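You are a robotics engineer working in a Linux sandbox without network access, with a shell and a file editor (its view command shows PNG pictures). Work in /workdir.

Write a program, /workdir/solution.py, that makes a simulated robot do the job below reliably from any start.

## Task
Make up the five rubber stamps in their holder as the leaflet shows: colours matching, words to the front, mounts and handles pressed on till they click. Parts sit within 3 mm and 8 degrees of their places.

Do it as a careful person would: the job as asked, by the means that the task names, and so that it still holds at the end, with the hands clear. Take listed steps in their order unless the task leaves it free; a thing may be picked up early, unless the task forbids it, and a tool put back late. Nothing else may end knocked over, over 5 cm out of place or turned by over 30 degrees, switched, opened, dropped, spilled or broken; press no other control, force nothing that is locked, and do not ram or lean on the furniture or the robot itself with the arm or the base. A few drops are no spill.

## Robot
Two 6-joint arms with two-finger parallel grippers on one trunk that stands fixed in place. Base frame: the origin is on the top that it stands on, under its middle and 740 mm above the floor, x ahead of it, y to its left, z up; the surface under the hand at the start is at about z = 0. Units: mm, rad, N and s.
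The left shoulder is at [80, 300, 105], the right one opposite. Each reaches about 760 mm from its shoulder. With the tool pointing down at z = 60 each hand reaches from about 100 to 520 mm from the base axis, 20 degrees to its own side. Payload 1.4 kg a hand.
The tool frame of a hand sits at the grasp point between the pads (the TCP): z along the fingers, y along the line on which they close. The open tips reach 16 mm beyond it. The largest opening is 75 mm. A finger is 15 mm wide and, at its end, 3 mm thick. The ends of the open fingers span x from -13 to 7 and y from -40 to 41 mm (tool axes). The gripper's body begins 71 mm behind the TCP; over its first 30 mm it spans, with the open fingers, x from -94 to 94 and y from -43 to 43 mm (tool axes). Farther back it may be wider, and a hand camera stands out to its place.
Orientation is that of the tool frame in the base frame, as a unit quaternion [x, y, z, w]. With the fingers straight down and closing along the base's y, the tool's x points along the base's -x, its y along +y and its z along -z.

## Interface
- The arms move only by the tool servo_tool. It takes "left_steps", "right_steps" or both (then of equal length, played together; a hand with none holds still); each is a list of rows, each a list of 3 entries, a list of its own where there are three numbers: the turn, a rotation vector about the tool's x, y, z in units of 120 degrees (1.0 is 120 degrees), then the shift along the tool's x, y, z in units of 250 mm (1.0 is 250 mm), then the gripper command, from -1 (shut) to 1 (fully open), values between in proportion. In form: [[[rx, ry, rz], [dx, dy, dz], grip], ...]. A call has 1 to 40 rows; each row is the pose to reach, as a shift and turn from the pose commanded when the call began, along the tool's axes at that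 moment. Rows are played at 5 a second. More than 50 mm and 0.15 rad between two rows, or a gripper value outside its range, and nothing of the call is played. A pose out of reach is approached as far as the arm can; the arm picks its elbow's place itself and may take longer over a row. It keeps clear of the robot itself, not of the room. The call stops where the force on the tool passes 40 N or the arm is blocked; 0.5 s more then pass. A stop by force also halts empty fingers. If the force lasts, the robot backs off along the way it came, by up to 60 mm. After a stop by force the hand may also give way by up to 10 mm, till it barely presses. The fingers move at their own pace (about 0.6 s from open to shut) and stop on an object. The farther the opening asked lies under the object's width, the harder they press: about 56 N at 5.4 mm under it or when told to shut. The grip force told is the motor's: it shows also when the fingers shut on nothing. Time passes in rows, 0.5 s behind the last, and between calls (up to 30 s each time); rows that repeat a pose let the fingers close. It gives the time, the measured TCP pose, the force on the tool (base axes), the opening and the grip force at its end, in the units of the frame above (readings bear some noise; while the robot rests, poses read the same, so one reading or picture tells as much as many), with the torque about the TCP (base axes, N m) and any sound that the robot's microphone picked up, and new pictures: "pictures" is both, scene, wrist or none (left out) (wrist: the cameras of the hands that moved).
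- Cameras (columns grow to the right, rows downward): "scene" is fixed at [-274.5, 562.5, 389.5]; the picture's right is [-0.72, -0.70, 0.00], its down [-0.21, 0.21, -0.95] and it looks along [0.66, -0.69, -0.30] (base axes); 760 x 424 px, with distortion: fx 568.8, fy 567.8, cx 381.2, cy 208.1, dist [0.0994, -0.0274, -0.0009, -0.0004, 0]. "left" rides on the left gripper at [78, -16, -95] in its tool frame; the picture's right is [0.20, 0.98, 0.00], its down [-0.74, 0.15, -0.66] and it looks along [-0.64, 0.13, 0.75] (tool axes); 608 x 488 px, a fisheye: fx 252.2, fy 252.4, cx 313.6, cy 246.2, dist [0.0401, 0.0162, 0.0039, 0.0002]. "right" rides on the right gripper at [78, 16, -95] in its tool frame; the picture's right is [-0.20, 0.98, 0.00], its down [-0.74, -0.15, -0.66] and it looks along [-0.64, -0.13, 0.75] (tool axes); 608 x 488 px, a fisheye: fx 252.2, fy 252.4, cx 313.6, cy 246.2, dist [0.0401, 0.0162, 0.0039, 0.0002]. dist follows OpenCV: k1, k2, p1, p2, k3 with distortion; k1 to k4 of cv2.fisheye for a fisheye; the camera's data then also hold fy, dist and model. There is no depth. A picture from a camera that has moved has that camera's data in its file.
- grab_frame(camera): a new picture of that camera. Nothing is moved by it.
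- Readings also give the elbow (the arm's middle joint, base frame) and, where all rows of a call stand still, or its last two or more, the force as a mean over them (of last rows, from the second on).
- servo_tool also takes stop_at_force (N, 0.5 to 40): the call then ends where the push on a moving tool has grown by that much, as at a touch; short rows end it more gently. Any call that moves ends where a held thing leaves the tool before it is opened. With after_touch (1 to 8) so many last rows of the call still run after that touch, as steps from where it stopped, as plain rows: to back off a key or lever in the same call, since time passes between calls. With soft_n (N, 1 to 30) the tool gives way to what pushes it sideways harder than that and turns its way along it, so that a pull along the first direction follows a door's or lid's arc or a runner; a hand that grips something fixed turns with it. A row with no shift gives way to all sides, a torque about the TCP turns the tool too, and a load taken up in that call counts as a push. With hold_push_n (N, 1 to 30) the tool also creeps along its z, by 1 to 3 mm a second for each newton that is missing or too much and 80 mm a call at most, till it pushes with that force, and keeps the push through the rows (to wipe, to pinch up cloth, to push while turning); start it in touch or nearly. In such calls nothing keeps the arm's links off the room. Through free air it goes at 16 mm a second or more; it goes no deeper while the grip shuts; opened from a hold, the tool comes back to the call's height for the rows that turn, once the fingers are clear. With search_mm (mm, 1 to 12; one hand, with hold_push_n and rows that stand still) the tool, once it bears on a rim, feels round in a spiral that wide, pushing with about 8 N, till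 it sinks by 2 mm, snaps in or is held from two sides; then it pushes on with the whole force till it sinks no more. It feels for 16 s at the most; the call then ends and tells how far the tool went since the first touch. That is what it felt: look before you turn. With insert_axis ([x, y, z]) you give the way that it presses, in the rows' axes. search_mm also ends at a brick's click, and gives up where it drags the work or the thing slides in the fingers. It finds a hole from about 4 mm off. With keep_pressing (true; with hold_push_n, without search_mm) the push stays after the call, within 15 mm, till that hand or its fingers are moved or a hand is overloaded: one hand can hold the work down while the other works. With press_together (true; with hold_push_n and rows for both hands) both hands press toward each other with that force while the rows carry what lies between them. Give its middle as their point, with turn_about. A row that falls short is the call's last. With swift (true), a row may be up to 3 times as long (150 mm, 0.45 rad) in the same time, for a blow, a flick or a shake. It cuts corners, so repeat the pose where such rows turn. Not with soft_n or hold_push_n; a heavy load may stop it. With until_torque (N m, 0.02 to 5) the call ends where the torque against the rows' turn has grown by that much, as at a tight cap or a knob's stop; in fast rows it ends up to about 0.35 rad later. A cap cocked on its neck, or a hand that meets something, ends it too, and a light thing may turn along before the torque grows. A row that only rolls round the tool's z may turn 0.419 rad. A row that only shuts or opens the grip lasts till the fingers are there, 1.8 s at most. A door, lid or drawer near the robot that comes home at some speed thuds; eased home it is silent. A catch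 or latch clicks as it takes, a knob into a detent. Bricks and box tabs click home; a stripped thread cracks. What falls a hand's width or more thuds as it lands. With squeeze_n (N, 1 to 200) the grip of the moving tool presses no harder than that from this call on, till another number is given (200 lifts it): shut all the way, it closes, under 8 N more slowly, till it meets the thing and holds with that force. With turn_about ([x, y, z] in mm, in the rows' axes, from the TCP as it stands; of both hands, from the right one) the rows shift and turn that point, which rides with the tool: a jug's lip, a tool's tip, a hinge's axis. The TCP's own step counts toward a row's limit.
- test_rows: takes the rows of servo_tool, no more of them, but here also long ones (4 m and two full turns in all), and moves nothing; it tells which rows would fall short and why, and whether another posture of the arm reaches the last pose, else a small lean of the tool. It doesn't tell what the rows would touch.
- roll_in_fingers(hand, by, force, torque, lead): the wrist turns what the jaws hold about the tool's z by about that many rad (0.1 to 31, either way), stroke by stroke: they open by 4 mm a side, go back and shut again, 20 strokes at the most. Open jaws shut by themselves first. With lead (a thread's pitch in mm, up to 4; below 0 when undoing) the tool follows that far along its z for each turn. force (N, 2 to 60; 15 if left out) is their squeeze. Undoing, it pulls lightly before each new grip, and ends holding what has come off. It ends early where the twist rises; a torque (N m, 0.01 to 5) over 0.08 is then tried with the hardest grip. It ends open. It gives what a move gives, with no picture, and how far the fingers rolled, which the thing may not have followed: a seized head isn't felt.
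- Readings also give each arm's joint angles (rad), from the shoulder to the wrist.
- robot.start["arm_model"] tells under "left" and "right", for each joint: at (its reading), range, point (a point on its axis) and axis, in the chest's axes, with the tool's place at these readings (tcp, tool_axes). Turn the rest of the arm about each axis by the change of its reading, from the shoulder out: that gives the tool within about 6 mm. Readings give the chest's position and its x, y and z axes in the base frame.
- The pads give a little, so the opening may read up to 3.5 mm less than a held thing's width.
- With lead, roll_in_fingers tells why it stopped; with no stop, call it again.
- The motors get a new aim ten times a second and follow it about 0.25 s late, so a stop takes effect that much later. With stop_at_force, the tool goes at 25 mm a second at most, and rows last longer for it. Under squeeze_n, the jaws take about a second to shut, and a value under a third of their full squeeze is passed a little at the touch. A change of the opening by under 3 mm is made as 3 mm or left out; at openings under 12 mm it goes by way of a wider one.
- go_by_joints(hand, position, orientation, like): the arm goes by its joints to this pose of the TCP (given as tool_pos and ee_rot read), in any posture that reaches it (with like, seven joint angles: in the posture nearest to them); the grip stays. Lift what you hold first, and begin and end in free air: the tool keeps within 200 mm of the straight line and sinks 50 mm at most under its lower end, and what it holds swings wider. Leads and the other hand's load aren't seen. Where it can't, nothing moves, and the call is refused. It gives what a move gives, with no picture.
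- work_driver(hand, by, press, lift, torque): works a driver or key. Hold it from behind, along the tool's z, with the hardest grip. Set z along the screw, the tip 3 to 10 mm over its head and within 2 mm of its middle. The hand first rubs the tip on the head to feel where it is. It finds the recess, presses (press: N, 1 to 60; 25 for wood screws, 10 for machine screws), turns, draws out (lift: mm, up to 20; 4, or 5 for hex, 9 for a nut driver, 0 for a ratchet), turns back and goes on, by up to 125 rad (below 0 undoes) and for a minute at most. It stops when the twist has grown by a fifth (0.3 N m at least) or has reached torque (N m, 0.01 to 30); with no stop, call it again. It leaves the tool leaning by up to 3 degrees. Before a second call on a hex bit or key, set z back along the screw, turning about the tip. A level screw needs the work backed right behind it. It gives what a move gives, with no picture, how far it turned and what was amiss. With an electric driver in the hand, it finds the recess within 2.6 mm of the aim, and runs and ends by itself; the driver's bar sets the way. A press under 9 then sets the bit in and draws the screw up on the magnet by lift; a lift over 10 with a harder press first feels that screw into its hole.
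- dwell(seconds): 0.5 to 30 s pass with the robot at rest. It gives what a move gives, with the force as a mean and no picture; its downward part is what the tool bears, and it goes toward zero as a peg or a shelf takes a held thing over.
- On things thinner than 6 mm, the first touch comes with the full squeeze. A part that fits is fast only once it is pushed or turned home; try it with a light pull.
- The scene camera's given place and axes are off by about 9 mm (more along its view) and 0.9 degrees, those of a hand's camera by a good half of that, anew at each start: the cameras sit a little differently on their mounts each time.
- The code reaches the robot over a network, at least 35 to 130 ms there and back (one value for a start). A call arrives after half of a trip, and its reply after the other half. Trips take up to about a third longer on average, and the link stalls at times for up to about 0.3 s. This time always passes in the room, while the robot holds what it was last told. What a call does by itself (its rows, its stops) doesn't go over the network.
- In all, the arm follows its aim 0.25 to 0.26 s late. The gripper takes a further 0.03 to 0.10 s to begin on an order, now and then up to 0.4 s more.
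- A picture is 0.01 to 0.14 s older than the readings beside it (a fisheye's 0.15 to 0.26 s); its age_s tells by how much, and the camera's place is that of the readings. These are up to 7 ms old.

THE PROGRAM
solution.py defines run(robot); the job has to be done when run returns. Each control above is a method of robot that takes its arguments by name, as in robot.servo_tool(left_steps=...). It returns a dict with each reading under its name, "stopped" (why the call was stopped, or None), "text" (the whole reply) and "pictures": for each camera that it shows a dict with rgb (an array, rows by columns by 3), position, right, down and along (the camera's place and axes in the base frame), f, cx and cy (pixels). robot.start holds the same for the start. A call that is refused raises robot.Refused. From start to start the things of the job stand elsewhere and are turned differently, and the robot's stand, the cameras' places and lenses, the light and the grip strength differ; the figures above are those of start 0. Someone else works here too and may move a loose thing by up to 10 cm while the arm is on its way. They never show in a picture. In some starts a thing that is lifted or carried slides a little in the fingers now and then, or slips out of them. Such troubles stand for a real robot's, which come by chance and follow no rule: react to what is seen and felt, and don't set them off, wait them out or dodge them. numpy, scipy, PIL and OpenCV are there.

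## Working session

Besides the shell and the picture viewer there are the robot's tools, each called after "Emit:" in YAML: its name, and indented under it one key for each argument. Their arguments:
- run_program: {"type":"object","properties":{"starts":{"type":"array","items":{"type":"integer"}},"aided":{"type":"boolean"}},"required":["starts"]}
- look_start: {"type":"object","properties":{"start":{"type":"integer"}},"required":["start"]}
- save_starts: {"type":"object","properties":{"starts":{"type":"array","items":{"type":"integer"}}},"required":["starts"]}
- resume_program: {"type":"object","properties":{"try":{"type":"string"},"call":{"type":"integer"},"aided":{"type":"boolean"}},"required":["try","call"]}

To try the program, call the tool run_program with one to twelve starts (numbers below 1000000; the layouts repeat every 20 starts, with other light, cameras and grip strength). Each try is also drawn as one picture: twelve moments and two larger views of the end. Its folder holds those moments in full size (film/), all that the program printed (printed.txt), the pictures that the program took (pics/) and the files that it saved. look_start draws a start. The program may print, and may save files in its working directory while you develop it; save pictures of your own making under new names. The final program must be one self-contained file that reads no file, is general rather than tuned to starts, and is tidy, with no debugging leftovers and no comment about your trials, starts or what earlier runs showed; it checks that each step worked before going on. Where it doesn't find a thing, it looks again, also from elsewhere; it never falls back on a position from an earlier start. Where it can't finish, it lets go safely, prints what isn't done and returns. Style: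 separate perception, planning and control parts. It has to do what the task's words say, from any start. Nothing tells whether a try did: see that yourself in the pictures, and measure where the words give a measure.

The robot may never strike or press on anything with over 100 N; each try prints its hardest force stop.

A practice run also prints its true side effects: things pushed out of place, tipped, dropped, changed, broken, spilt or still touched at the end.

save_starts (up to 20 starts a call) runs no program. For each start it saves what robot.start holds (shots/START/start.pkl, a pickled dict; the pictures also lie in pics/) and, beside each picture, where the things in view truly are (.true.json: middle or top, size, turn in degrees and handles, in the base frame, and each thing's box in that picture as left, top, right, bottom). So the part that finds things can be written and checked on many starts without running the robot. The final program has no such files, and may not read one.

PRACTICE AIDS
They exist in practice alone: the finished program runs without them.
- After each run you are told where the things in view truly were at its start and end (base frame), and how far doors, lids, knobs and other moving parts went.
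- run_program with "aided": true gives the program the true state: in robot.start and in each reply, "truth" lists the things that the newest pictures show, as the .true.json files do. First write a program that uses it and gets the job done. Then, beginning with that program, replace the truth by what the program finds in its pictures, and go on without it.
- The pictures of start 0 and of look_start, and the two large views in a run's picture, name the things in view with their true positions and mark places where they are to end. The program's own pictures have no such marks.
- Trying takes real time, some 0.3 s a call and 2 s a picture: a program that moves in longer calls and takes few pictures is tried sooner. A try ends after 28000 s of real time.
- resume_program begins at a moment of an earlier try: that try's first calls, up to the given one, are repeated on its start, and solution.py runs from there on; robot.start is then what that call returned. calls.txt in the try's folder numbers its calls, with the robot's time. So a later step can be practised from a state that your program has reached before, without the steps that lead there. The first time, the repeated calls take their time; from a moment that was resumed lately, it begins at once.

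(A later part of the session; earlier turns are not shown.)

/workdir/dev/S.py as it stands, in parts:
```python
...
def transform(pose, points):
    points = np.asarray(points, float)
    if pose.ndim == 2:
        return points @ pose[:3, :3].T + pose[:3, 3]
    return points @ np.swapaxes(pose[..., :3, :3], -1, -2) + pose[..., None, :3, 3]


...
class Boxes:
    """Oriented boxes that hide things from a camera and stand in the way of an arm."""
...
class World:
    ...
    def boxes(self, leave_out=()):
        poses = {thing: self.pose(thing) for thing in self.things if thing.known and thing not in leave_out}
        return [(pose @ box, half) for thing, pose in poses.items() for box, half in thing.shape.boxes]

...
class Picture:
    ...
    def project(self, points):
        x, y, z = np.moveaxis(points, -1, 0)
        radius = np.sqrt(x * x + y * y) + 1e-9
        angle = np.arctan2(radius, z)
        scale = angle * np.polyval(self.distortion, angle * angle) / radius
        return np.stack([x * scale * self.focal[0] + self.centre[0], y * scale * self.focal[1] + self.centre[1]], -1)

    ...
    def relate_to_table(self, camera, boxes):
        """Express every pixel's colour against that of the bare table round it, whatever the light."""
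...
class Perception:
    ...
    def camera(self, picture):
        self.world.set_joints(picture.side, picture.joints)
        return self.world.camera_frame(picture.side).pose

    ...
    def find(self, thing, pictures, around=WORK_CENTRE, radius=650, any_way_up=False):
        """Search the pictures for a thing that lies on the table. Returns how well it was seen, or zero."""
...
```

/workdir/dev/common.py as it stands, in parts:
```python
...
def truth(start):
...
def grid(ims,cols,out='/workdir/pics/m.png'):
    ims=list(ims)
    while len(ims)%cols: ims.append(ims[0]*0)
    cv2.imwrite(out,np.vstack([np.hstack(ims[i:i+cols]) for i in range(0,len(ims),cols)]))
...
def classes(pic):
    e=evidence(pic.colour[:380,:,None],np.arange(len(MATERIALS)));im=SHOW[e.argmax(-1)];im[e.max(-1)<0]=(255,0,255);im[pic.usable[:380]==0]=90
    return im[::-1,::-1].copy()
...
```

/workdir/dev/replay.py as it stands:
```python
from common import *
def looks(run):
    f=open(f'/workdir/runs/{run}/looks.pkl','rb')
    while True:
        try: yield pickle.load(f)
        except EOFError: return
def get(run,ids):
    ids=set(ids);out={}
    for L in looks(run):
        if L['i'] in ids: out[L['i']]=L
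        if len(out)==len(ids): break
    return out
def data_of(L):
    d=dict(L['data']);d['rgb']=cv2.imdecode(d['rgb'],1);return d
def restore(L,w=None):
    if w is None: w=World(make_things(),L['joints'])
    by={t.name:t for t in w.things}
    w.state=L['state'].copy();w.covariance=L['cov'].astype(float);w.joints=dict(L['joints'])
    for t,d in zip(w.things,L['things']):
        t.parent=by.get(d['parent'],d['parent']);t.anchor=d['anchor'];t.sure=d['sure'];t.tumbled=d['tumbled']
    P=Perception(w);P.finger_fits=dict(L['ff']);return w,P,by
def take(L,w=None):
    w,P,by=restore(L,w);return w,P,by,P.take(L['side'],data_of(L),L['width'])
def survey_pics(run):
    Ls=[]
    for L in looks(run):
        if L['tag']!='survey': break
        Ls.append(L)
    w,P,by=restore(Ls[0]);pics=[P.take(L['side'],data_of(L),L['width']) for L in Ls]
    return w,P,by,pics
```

View /workdir/pics/m.png

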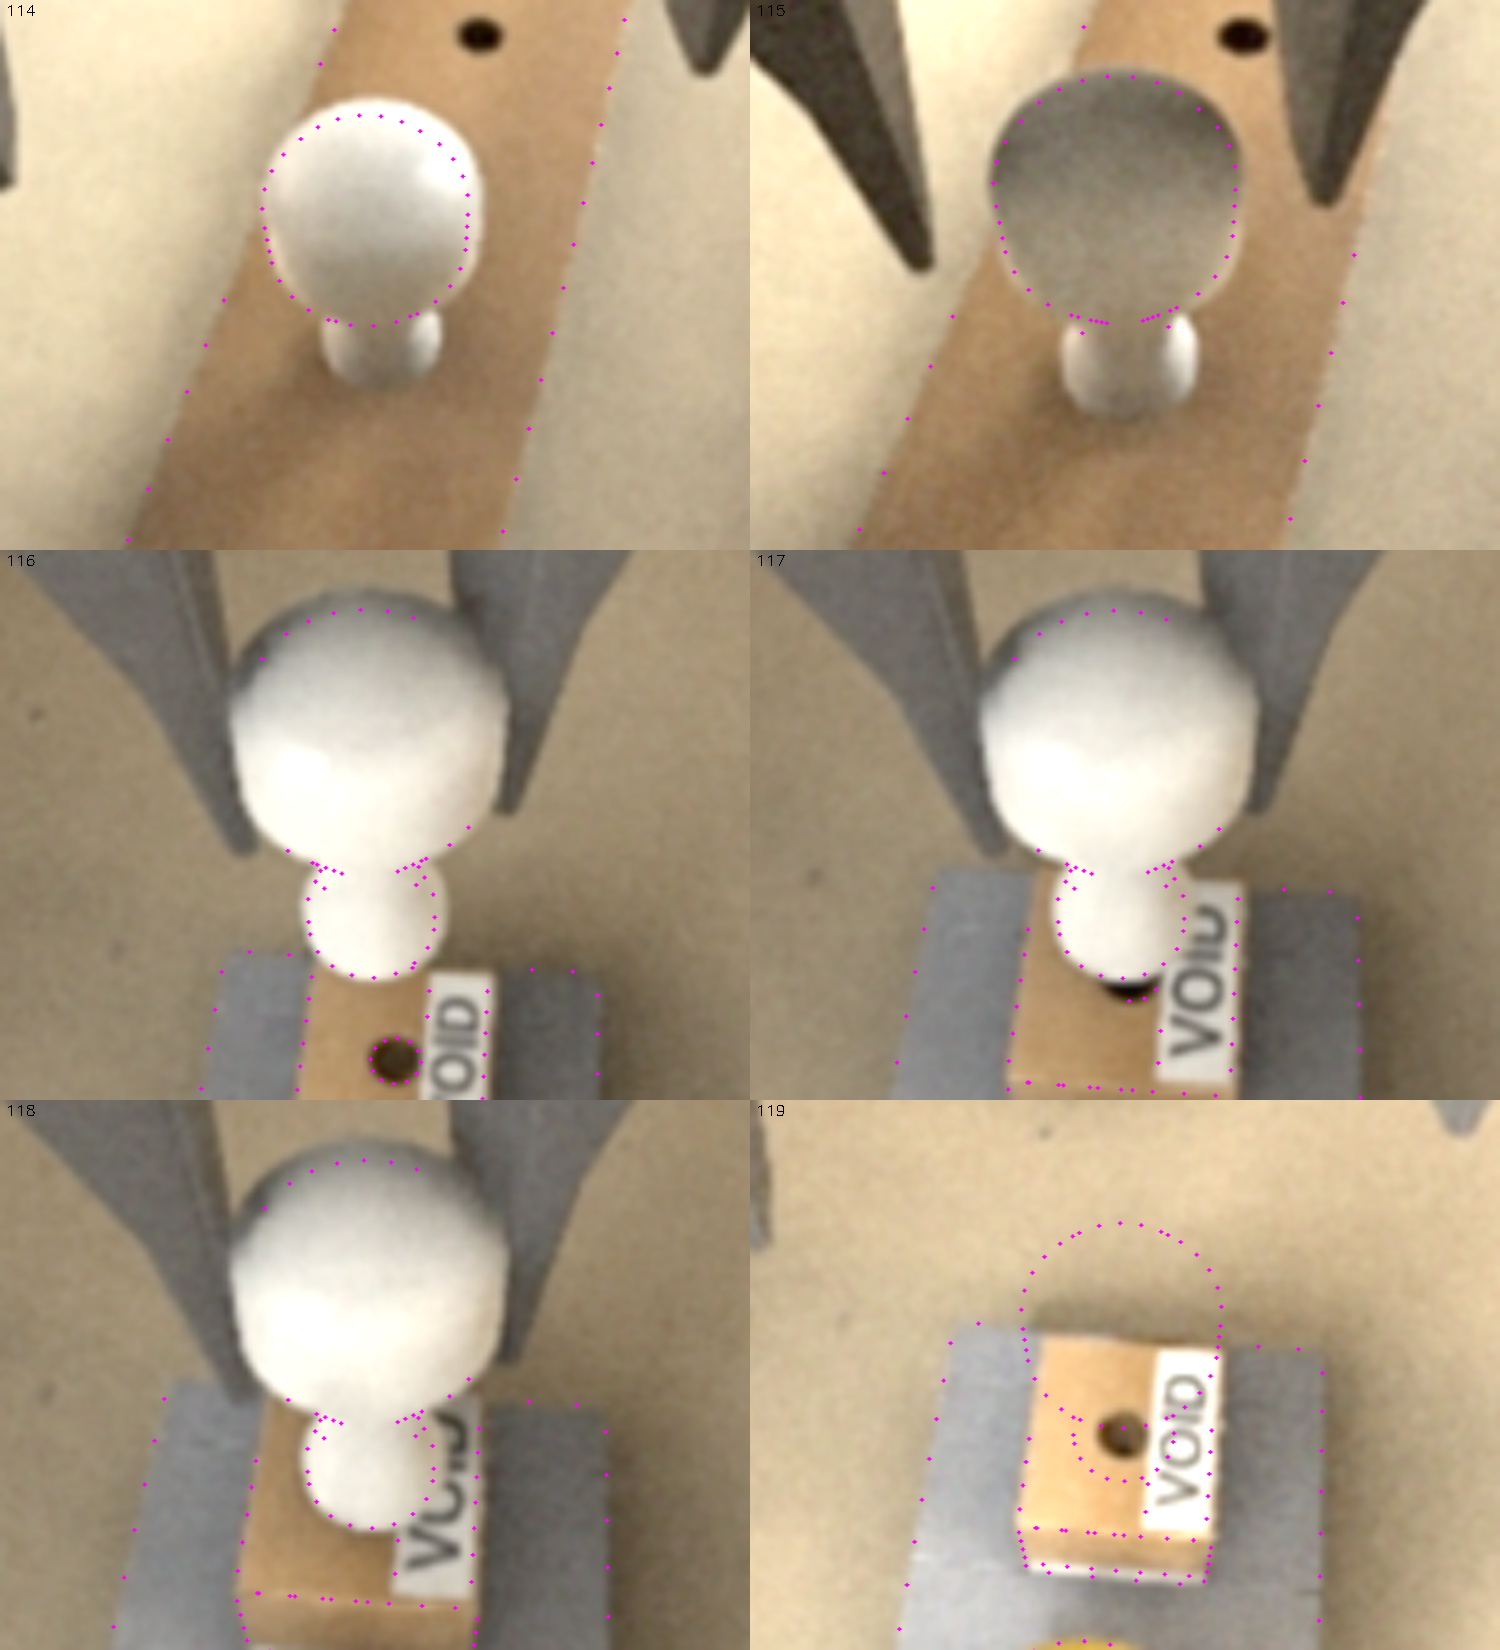

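```bash
cd /workdir/dev && export OMP_NUM_THREADS=1 && grep -h "let_go [a-z].* clicks 0" ../runs/02[2-6]*/log.txt | grep -v holder | wc -l; grep -h "let_go [a-z].* clicks [1-9]" ../runs/02[2-6]*/log.txt | wc -l;  grep "let_go [a-z].* clicks 0" ../runs/02[2-6]*/log.txt | grep -v holder; cat > t69.py <<'E'
from zoom import *
ims=[]
for run in sys.argv[1:]:
    w,P,by,pics=survey_pics(run);r=[p for p in pics if p.side=='right'];P.find(by['holder'],r);tr=truth(int(run.split('start')[1]))
    for p in r[2:]:
        p.relate_to_table(P.camera(p),Boxes(w.boxes()))
        c=p.project(transform(inv(P.camera(p)),tr['rack'][:3,3]+20*Z)).astype(int);x0=max(c[0]-120,0);y0=max(c[1]-60,0);sl=np.s_[y0:y0+120,x0:x0+240]
        for im in (np.clip(p.rgb[:,:,::-1]*200/np.percentile(p.rgb[sl],95),0,255).astype('u1'),classes(p)[::-1,::-1]): ims.append(cv2.resize(im[sl][::-1,::-1],(720,360),interpolation=cv2.INTER_CUBIC))
grid(ims,2)
E
timeout 500 python t69.py 026_start71
```

```text
2
212
../runs/023_start10/log.txt:  let_go red mount [ 288.3 -112.2   30.4] clicks 0
../runs/026_start65/log.txt:  let_go white mount [ 314.  -313.8   36.9] clicks 0
```

View /workdir/pics/m.png

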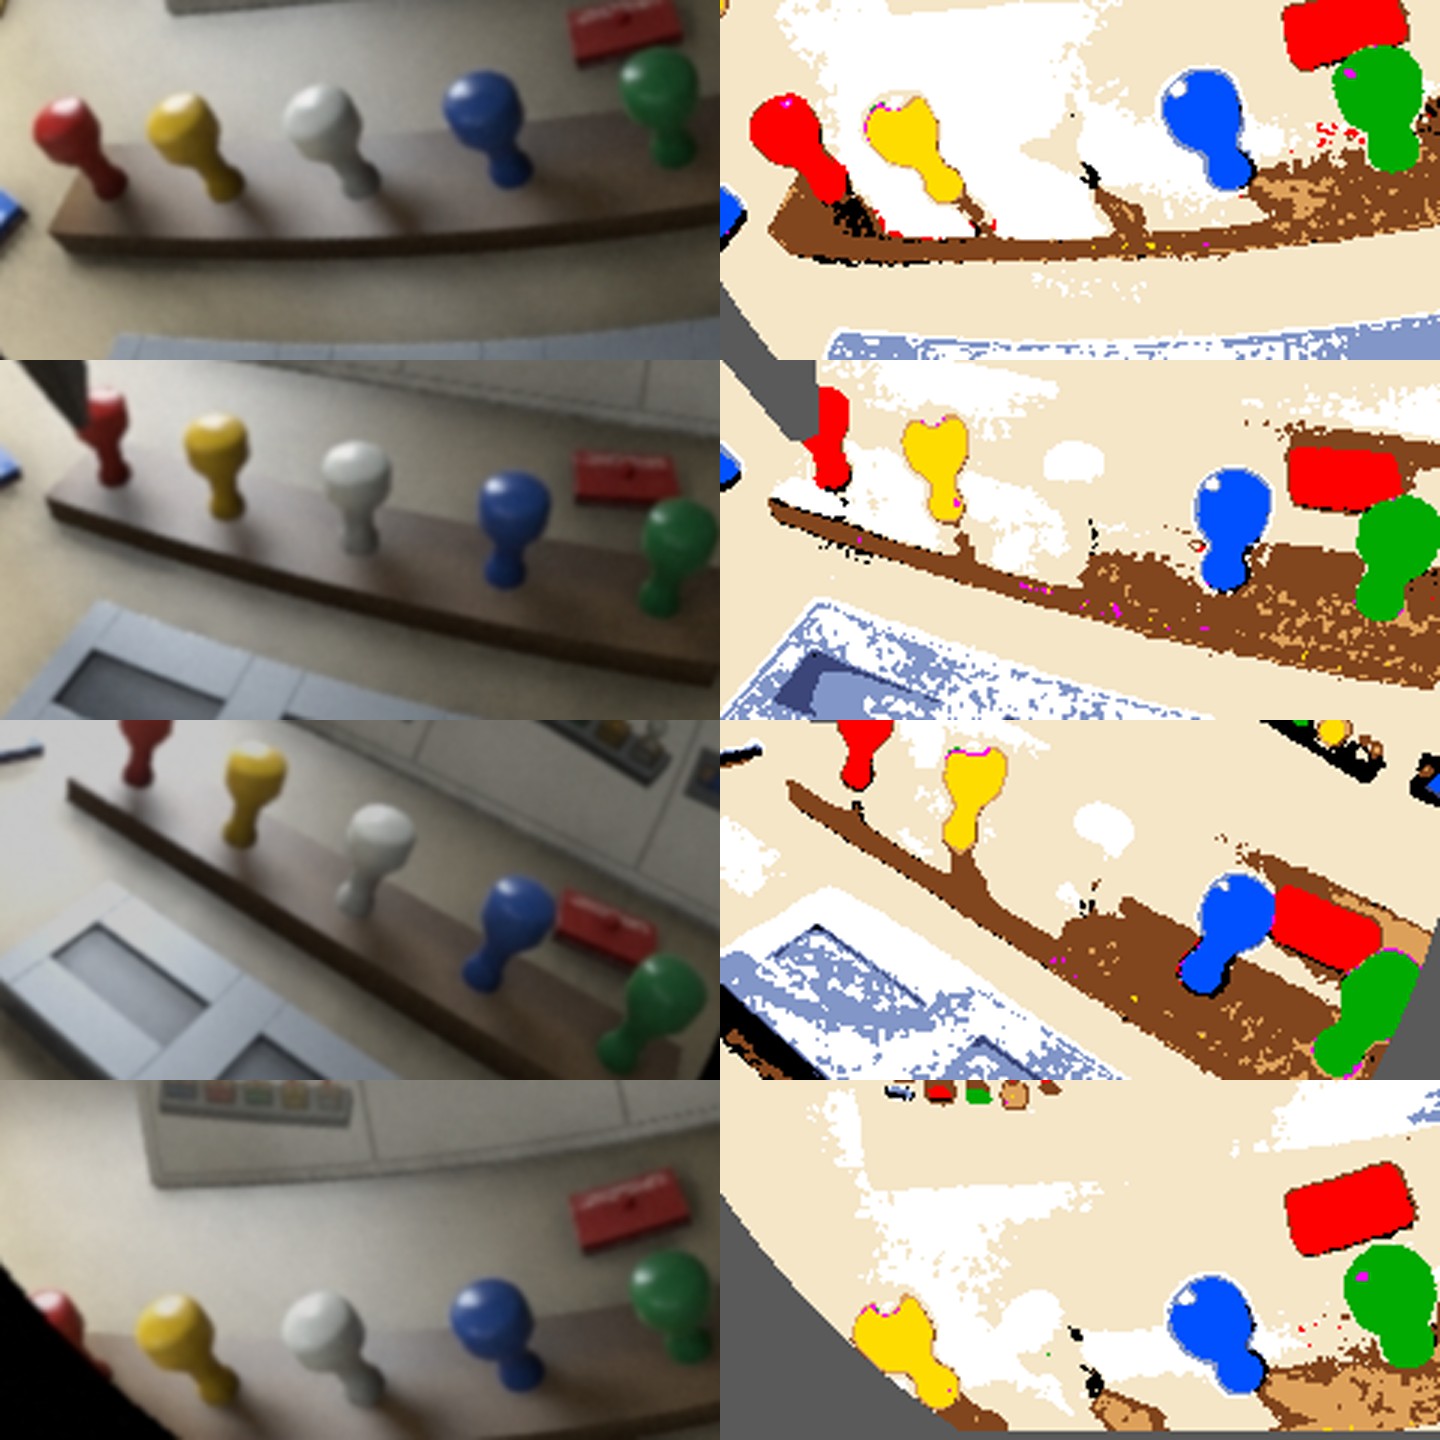

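```bash
cd /workdir && grep -n "== red die" -A14 runs/026_start71/log.txt | head -32 | cut -c1-170; grep -n "== yellow handle" -A75 runs/026_start71/log.txt | head -75 | cut -c1-170 | grep -v survey
```

```text
20:== red die call 93 t 0 real 427
21-  look 19 r view<look_closely H:31/34 dr:40/41 R:14/21 L:9/23 mb:71/83 my:67/73 hb:11/16 hg:36/41 hw:4/46
22-  located red die [ 434.5 -246.3    5.5] tilt 0 head 98 False [77, 75, 88, 76]
23-  look 20 r pick H:121/126 dr:41/41 R:33/42 L:5/14 mb:81/83 mg:51/55 my:61/66 hb:42/54 hg:43/54 hw:6/48
24-  grip right [ 435. -246.   22.] lean 0 w 32.0 hold [ 0.  -0.  22.3] room 0.53
25-  down 3.7>3.7 0.5>0.4
26-  look 21 r grip dr:36/36 H:107/109 R:42/46 mb:45/45 mg:45/47 hb:42/56 hg:44/56 hw:9/50
27-  !! SETBACK red die the fingers did not close on it as they should
28:== red die call 114 t 195 real 440
29-  look 22 r view<look_closely H:100/118 dr:25/26 R:19/41 L:6/22 mb:53/54 mg:30/40 hb:40/47 hg:43/58 hw:3/51
30-  located red die [ 447.5 -151.5    5.5] tilt 0 head 99 False [77, 75, 88, 76]
31-  look 23 r pick H:116/133 dr:49/50 R:36/57 L:23/25 mb:79/86 hb:37/40 hw:3/33
32-  grip right [ 446. -147.   22.] lean 0 w 32.0 hold [-0.   0.  22.3] room 0.40
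33-  down 3.5>3.4 1.9>1.9 -1.0>-1.1 5.0>4.9 2.2>2.2 0.1>0.1
34-  look 24 r grip dr:42/42 H:111/131 R:38/58 L:10/15 hb:38/40
35-  gripped 30.8 inhand [-0.7  0.2 -0.1  0.1 -0.2 -0. ]
36-  look 25 r check_hold<check_hold dr:30/30 H:69/71 R:65/72 L:15/23 hb:51/56 hg:51/56 hw:0/38
37-    before [ 1.   0.  40.4  0.   0.1  0.2] after [ 0.8 -0.1 39.4 -0.1  0.3 -0.2] inhand [-0.5 -0.2 -0.8  0.  -0.1 -0.2] w 30.8
38-  look 26 r check_hold<check_hold dr:30/31 H:61/66 R:56/65 L:6/19 db:24/24 hb:56/58 hg:34/35 hw:1/40
39-    before [-0.   0.3  7.9  0.   0.  -0.1] after [-0.8  0.6  7.4 -0.1 -0.  -0.2] inhand [-0.6 -0.2 -1.   0.  -0.  -0.4] w 30.8
40-      153 [ 1.8  2.3  4.4 -0.   0.2 -0.2] F [1.  1.2 6.5] 
41-      154 [ 0.3 -0.4  0.4 -0.3 -0.2  0.1] F [ 0.7 -0.5  2.6] 
42-  seated [ 0.3 -0.4  0.4 -0.3 -0.2  0.1]
297:== yellow handle call 677 t 0 real 825
299-   call 739 servo_tool None ["left hand out of reach, approached as far as the arm can: row 3 (row 3: the arm would meet the robot's body; s"]
302-  !! SETBACK yellow handle the yellow handle is not to be found
303-== white handle call 807 t 0 real 911
304-  look 141 r view<look_closely hw:2/53 L:31/39
305-  look 142 r view<look_closely H:43/76 hw:51/53 L:23/30 dg:15/15 dw:9/13 mg:53/68 my:70/80 mw:57/60 hg:40/45
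306-  located white handle [ 309.9 -222.    12.5] tilt 80 head 74 False [-12, -16, -12, -19, -39]
307-  look 143 r pick H:37/47 hw:52/53 L:13/13 mr:54/57 mg:32/51 my:36/50 hr:37/41 hg:22/43
308-  grip right [ 314. -209.   22.] lean 10 w 26.6 hold [-7.4  0.  48.5] room 0.51
309-  down 10.0>10.0 9.4>9.5 8.9>8.9 8.4>8.4
310-  look 144 r grip hw:49/56 H:30/43 L:13/13 dy:17/17 mr:61/73 mg:44/54 my:19/38 hr:50/56 hg:32/49
311-  !! SETBACK white handle the fingers did not get round it
312-== white handle call 837 t 1332 real 930
313-  look 145 r view<look_closely H:62/73 hw:51/53 L:13/13 mr:40/48 my:59/73 mw:42/44 hb:31/33 hr:32/50 hg:27/28
314-  located white handle [ 309.7 -222.2   11.8] tilt 81 head 74 False [-12, -16, -12, -19, -39]
315-  look 146 r pick H:38/45 hw:52/55 L:13/13 mr:54/64 mg:33/52 my:30/45 hr:41/44 hg:25/43
316-  grip right [ 314. -209.   22.] lean 10 w 26.6 hold [-8.1  0.  48.6] room 0.51
317-  down 9.4>9.5 9.1>9.2 8.6>8.6 8.1>8.1
318-  look 147 r grip hw:47/56 H:33/43 L:13/13 dy:17/17 mr:57/74 mg:47/53 my:18/38 hr:49/56 hg:34/49
319-  !! SETBACK white handle the fingers did not get round it
320-== white handle call 862 t 1371 real 946
321-  look 148 r view<look_closely H:62/73 hw:51/53 L:12/13 mr:39/48 my:58/73 mw:39/44 hb:30/33 hr:38/58 hg:27/28
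322-  located white handle [ 309.7 -222.1   11.6] tilt 81 head 74 False [-12, -16, -12, -19, -39]
323-  look 149 r pick H:38/49 hw:53/55 L:13/13 mr:53/63 mg:34/51 my:31/44 hr:42/45 hg:26/41
324-  grip right [ 313. -208.   22.] lean 10 w 26.6 hold [-8.5  0.  48.6] room 0.51
325-  down 9.5>9.6 9.0>9.0 8.6>8.6 8.1>8.1
326-  look 150 r grip hw:47/56 H:33/44 L:13/13 dy:15/16 mr:63/75 mg:43/53 my:18/37 hr:51/56 hg:34/49
327-  !! SETBACK white handle the fingers did not get round it
328-== white handle call 887 t 1411 real 961
330-  look 163 r view<look_closely H:54/60 hw:52/53 R:91/103 L:11/13 mr:39/46 my:54/70 mw:34/35 hb:23/23 hr:39/56 hg:21/21 hy:49/54
331-  located white handle [ 309.9 -221.9   11.7] tilt 81 head 74 False [-12, -16, -12, -19, -39]
332-  !! SETBACK white handle no hand can take it
333:== yellow handle call 941 t 0 real 1002
334-  look 164 r pick H:93/110 hy:44/50 R:62/66 L:27/37 mb:64/87 mr:54/70 mg:30/42 my:24/27 hb:47/56 hr:51/56 hg:37/40 hw:39/43
335-  grip right [352. -76.  59.] lean 7 w 26.6 hold [-0.6 -0.6 52.9] room 0.41
336-  down 3.1>3.0 2.1>2.0 -0.5>-0.6
337-  look 165 r grip hy:44/56 H:90/105 R:67/73 L:19/26 db:1/23 mb:71/88 mr:54/67 mg:35/48 my:34/37 hb:49/56 hr:48/52 hg:35/37 hw:50/51
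338-  gripped 25.3 inhand [ 0.4  0.3  1.7 -0.1  0.1 -0. ]
339-  look 166 r check_hold<check_hold hy:30/34 H:106/131 R:51/63 L:15/17 dg:18/19 mb:18/18 mr:31/35 mg:35/44 my:43/44 mw:36/40 hb:54/56 hr:48/54 hg:50/56 hw:28/34
340-    before [-3.  -3.  44.   0.3 -0.2 -0.1] after [-2.2 -4.2 43.8 -0.5 -0.4 -0.1] inhand [ 0.3 -0.6  1.9 -0.7 -0.1  0. ] w 25.3
341-  look 167 r check_hold<check_hold hy:30/34 H:99/130 R:30/37 L:13/14 dr:17/23 dg:19/19 mr:30/40 mg:41/51 my:24/37 mw:45/48 hb:49/52 hr:47/56 hg:48/54 hw:13/19
342-    before [ 0.2 -0.4 13.5  0.1  0.2 -0. ] after [ 0.5 -0.3 12.9 -0.4  0.1 -0.2] inhand [ 0.3 -0.8  1.8 -1.  -0.3  0. ] w 25.3
343-      970 [-0.3 -0.3  3.9  0.1 -0.2 -0.1] F [-0.5  0.   0.8] 
344-      971 [-0.4 -0.3  1.2  0.1 -0.2 -0.1] F [-0.5  0.   4.1] 
345-  look 168 r has_entered H:92/135 R:24/29 L:12/13 dr:11/18 dg:18/19 mr:29/42 mg:39/61 my:24/41 mw:53/56 hb:50/53 hr:50/54 hg:56/58 hw:15/17 hy:30/34
346-    entered True
347-  seated [ 0.3 -0.   0.8  0.  -0.1 -0.2]
348-   call 974 servo_tool None ['heard: snap']
349-      974 [-1.3  0.3 -1.3  0.   0.1 -0.1] F [-0.3 -0.5 19.7] 
350-      975 [-0.3  0.1 -0.2  0.1 -0.2 -0.2] F [-0.4 -0.8  3.3] 
351-  let_go yellow mount [ 247.1 -302.1   34.1] clicks 1
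352-  look 169 r finish_part H:105/129 hy:41/54 R:60/65 L:12/16 dg:18/19 mb:16/17 mr:29/35 mg:36/44 my:21/23 mw:39/40 hb:54/58 hr:51/56 hg:37/43 hw:34/41
353-  check True [ 0.   0.   0.1 -0.1  0.1 75. ]
354-== white handle call 981 t 0 real 1031
355-  look 170 r view<look_closely H:54/65 hw:51/53 R:104/111 L:12/13 mr:40/47 my:34/47 hb:28/29 hr:40/58 hg:27/27 hy:35/40
356-  located white handle [ 309.9 -221.7   11.7] tilt 81 head 74 False [-12, -16, -12, -19, -39]
357-  !! SETBACK white handle no hand can take it
358-== white handle call 985 t 0 real 1034
359-  look 171 r view<look_closely H:58/65 hw:53/53 R:100/110 L:12/13 mr:40/47 my:34/47 hb:29/30 hr:33/58 hg:24/25 hy:38/41
360-  located white handle [ 309.9 -221.7   11.7] tilt 81 head 75 False [-12, -16, -12, -19, -39]
361-  !! SETBACK white handle no hand can take it
362-== white handle call 988 t 0 real 1037
363-  look 172 r view<look_closely H:55/63 hw:52/53 R:100/110 L:12/13 mr:41/47 my:37/47 hb:26/28 hr:38/58 hg:24/24 hy:35/40
364-  located white handle [ 309.9 -221.6   11.5] tilt 81 head 75 False [-12, -16, -12, -19, -39]
365-  !! SETBACK white handle no hand can take it
366-== white handle call 991 t 0 real 1040
368-  look 186 r view<look_closely H:54/61 hw:52/53 L:13/13 mr:40/46 my:32/40 hb:25/27 hr:32/50 hg:21/21 hy:36/37
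369-  located white handle [ 309.8 -221.4   11.6] tilt 81 head 74 False [-12, -16, -12, -19, -39]
370-  look 187 r pick H:29/44 hw:53/55 L:13/13 mr:54/60 mg:35/52 my:28/44 hr:41/43 hg:27/43
371-  grip right [ 314. -208.   22.] lean 10 w 26.6 hold [-8.5 -0.  48.6] room 0.51
```

```bash
cd /workdir/dev && python - <<'E'
import cv2,numpy as np
ims=[]
for i in (17,19,20,22,23,25,27,29,33):
    im=cv2.imread('/workdir/runs/026_start71/v%03d.jpg'%i);im=cv2.resize(im,None,fx=.42,fy=.42,interpolation=cv2.INTER_AREA);cv2.putText(im,str(i),(5,20),0,.7,(0,255,255));ims.append(im)
cv2.imwrite('/workdir/pics/m.png',np.vstack([np.hstack(ims[i:i+3]) for i in (0,3,6)]))
E
```

```text
(no output)
```

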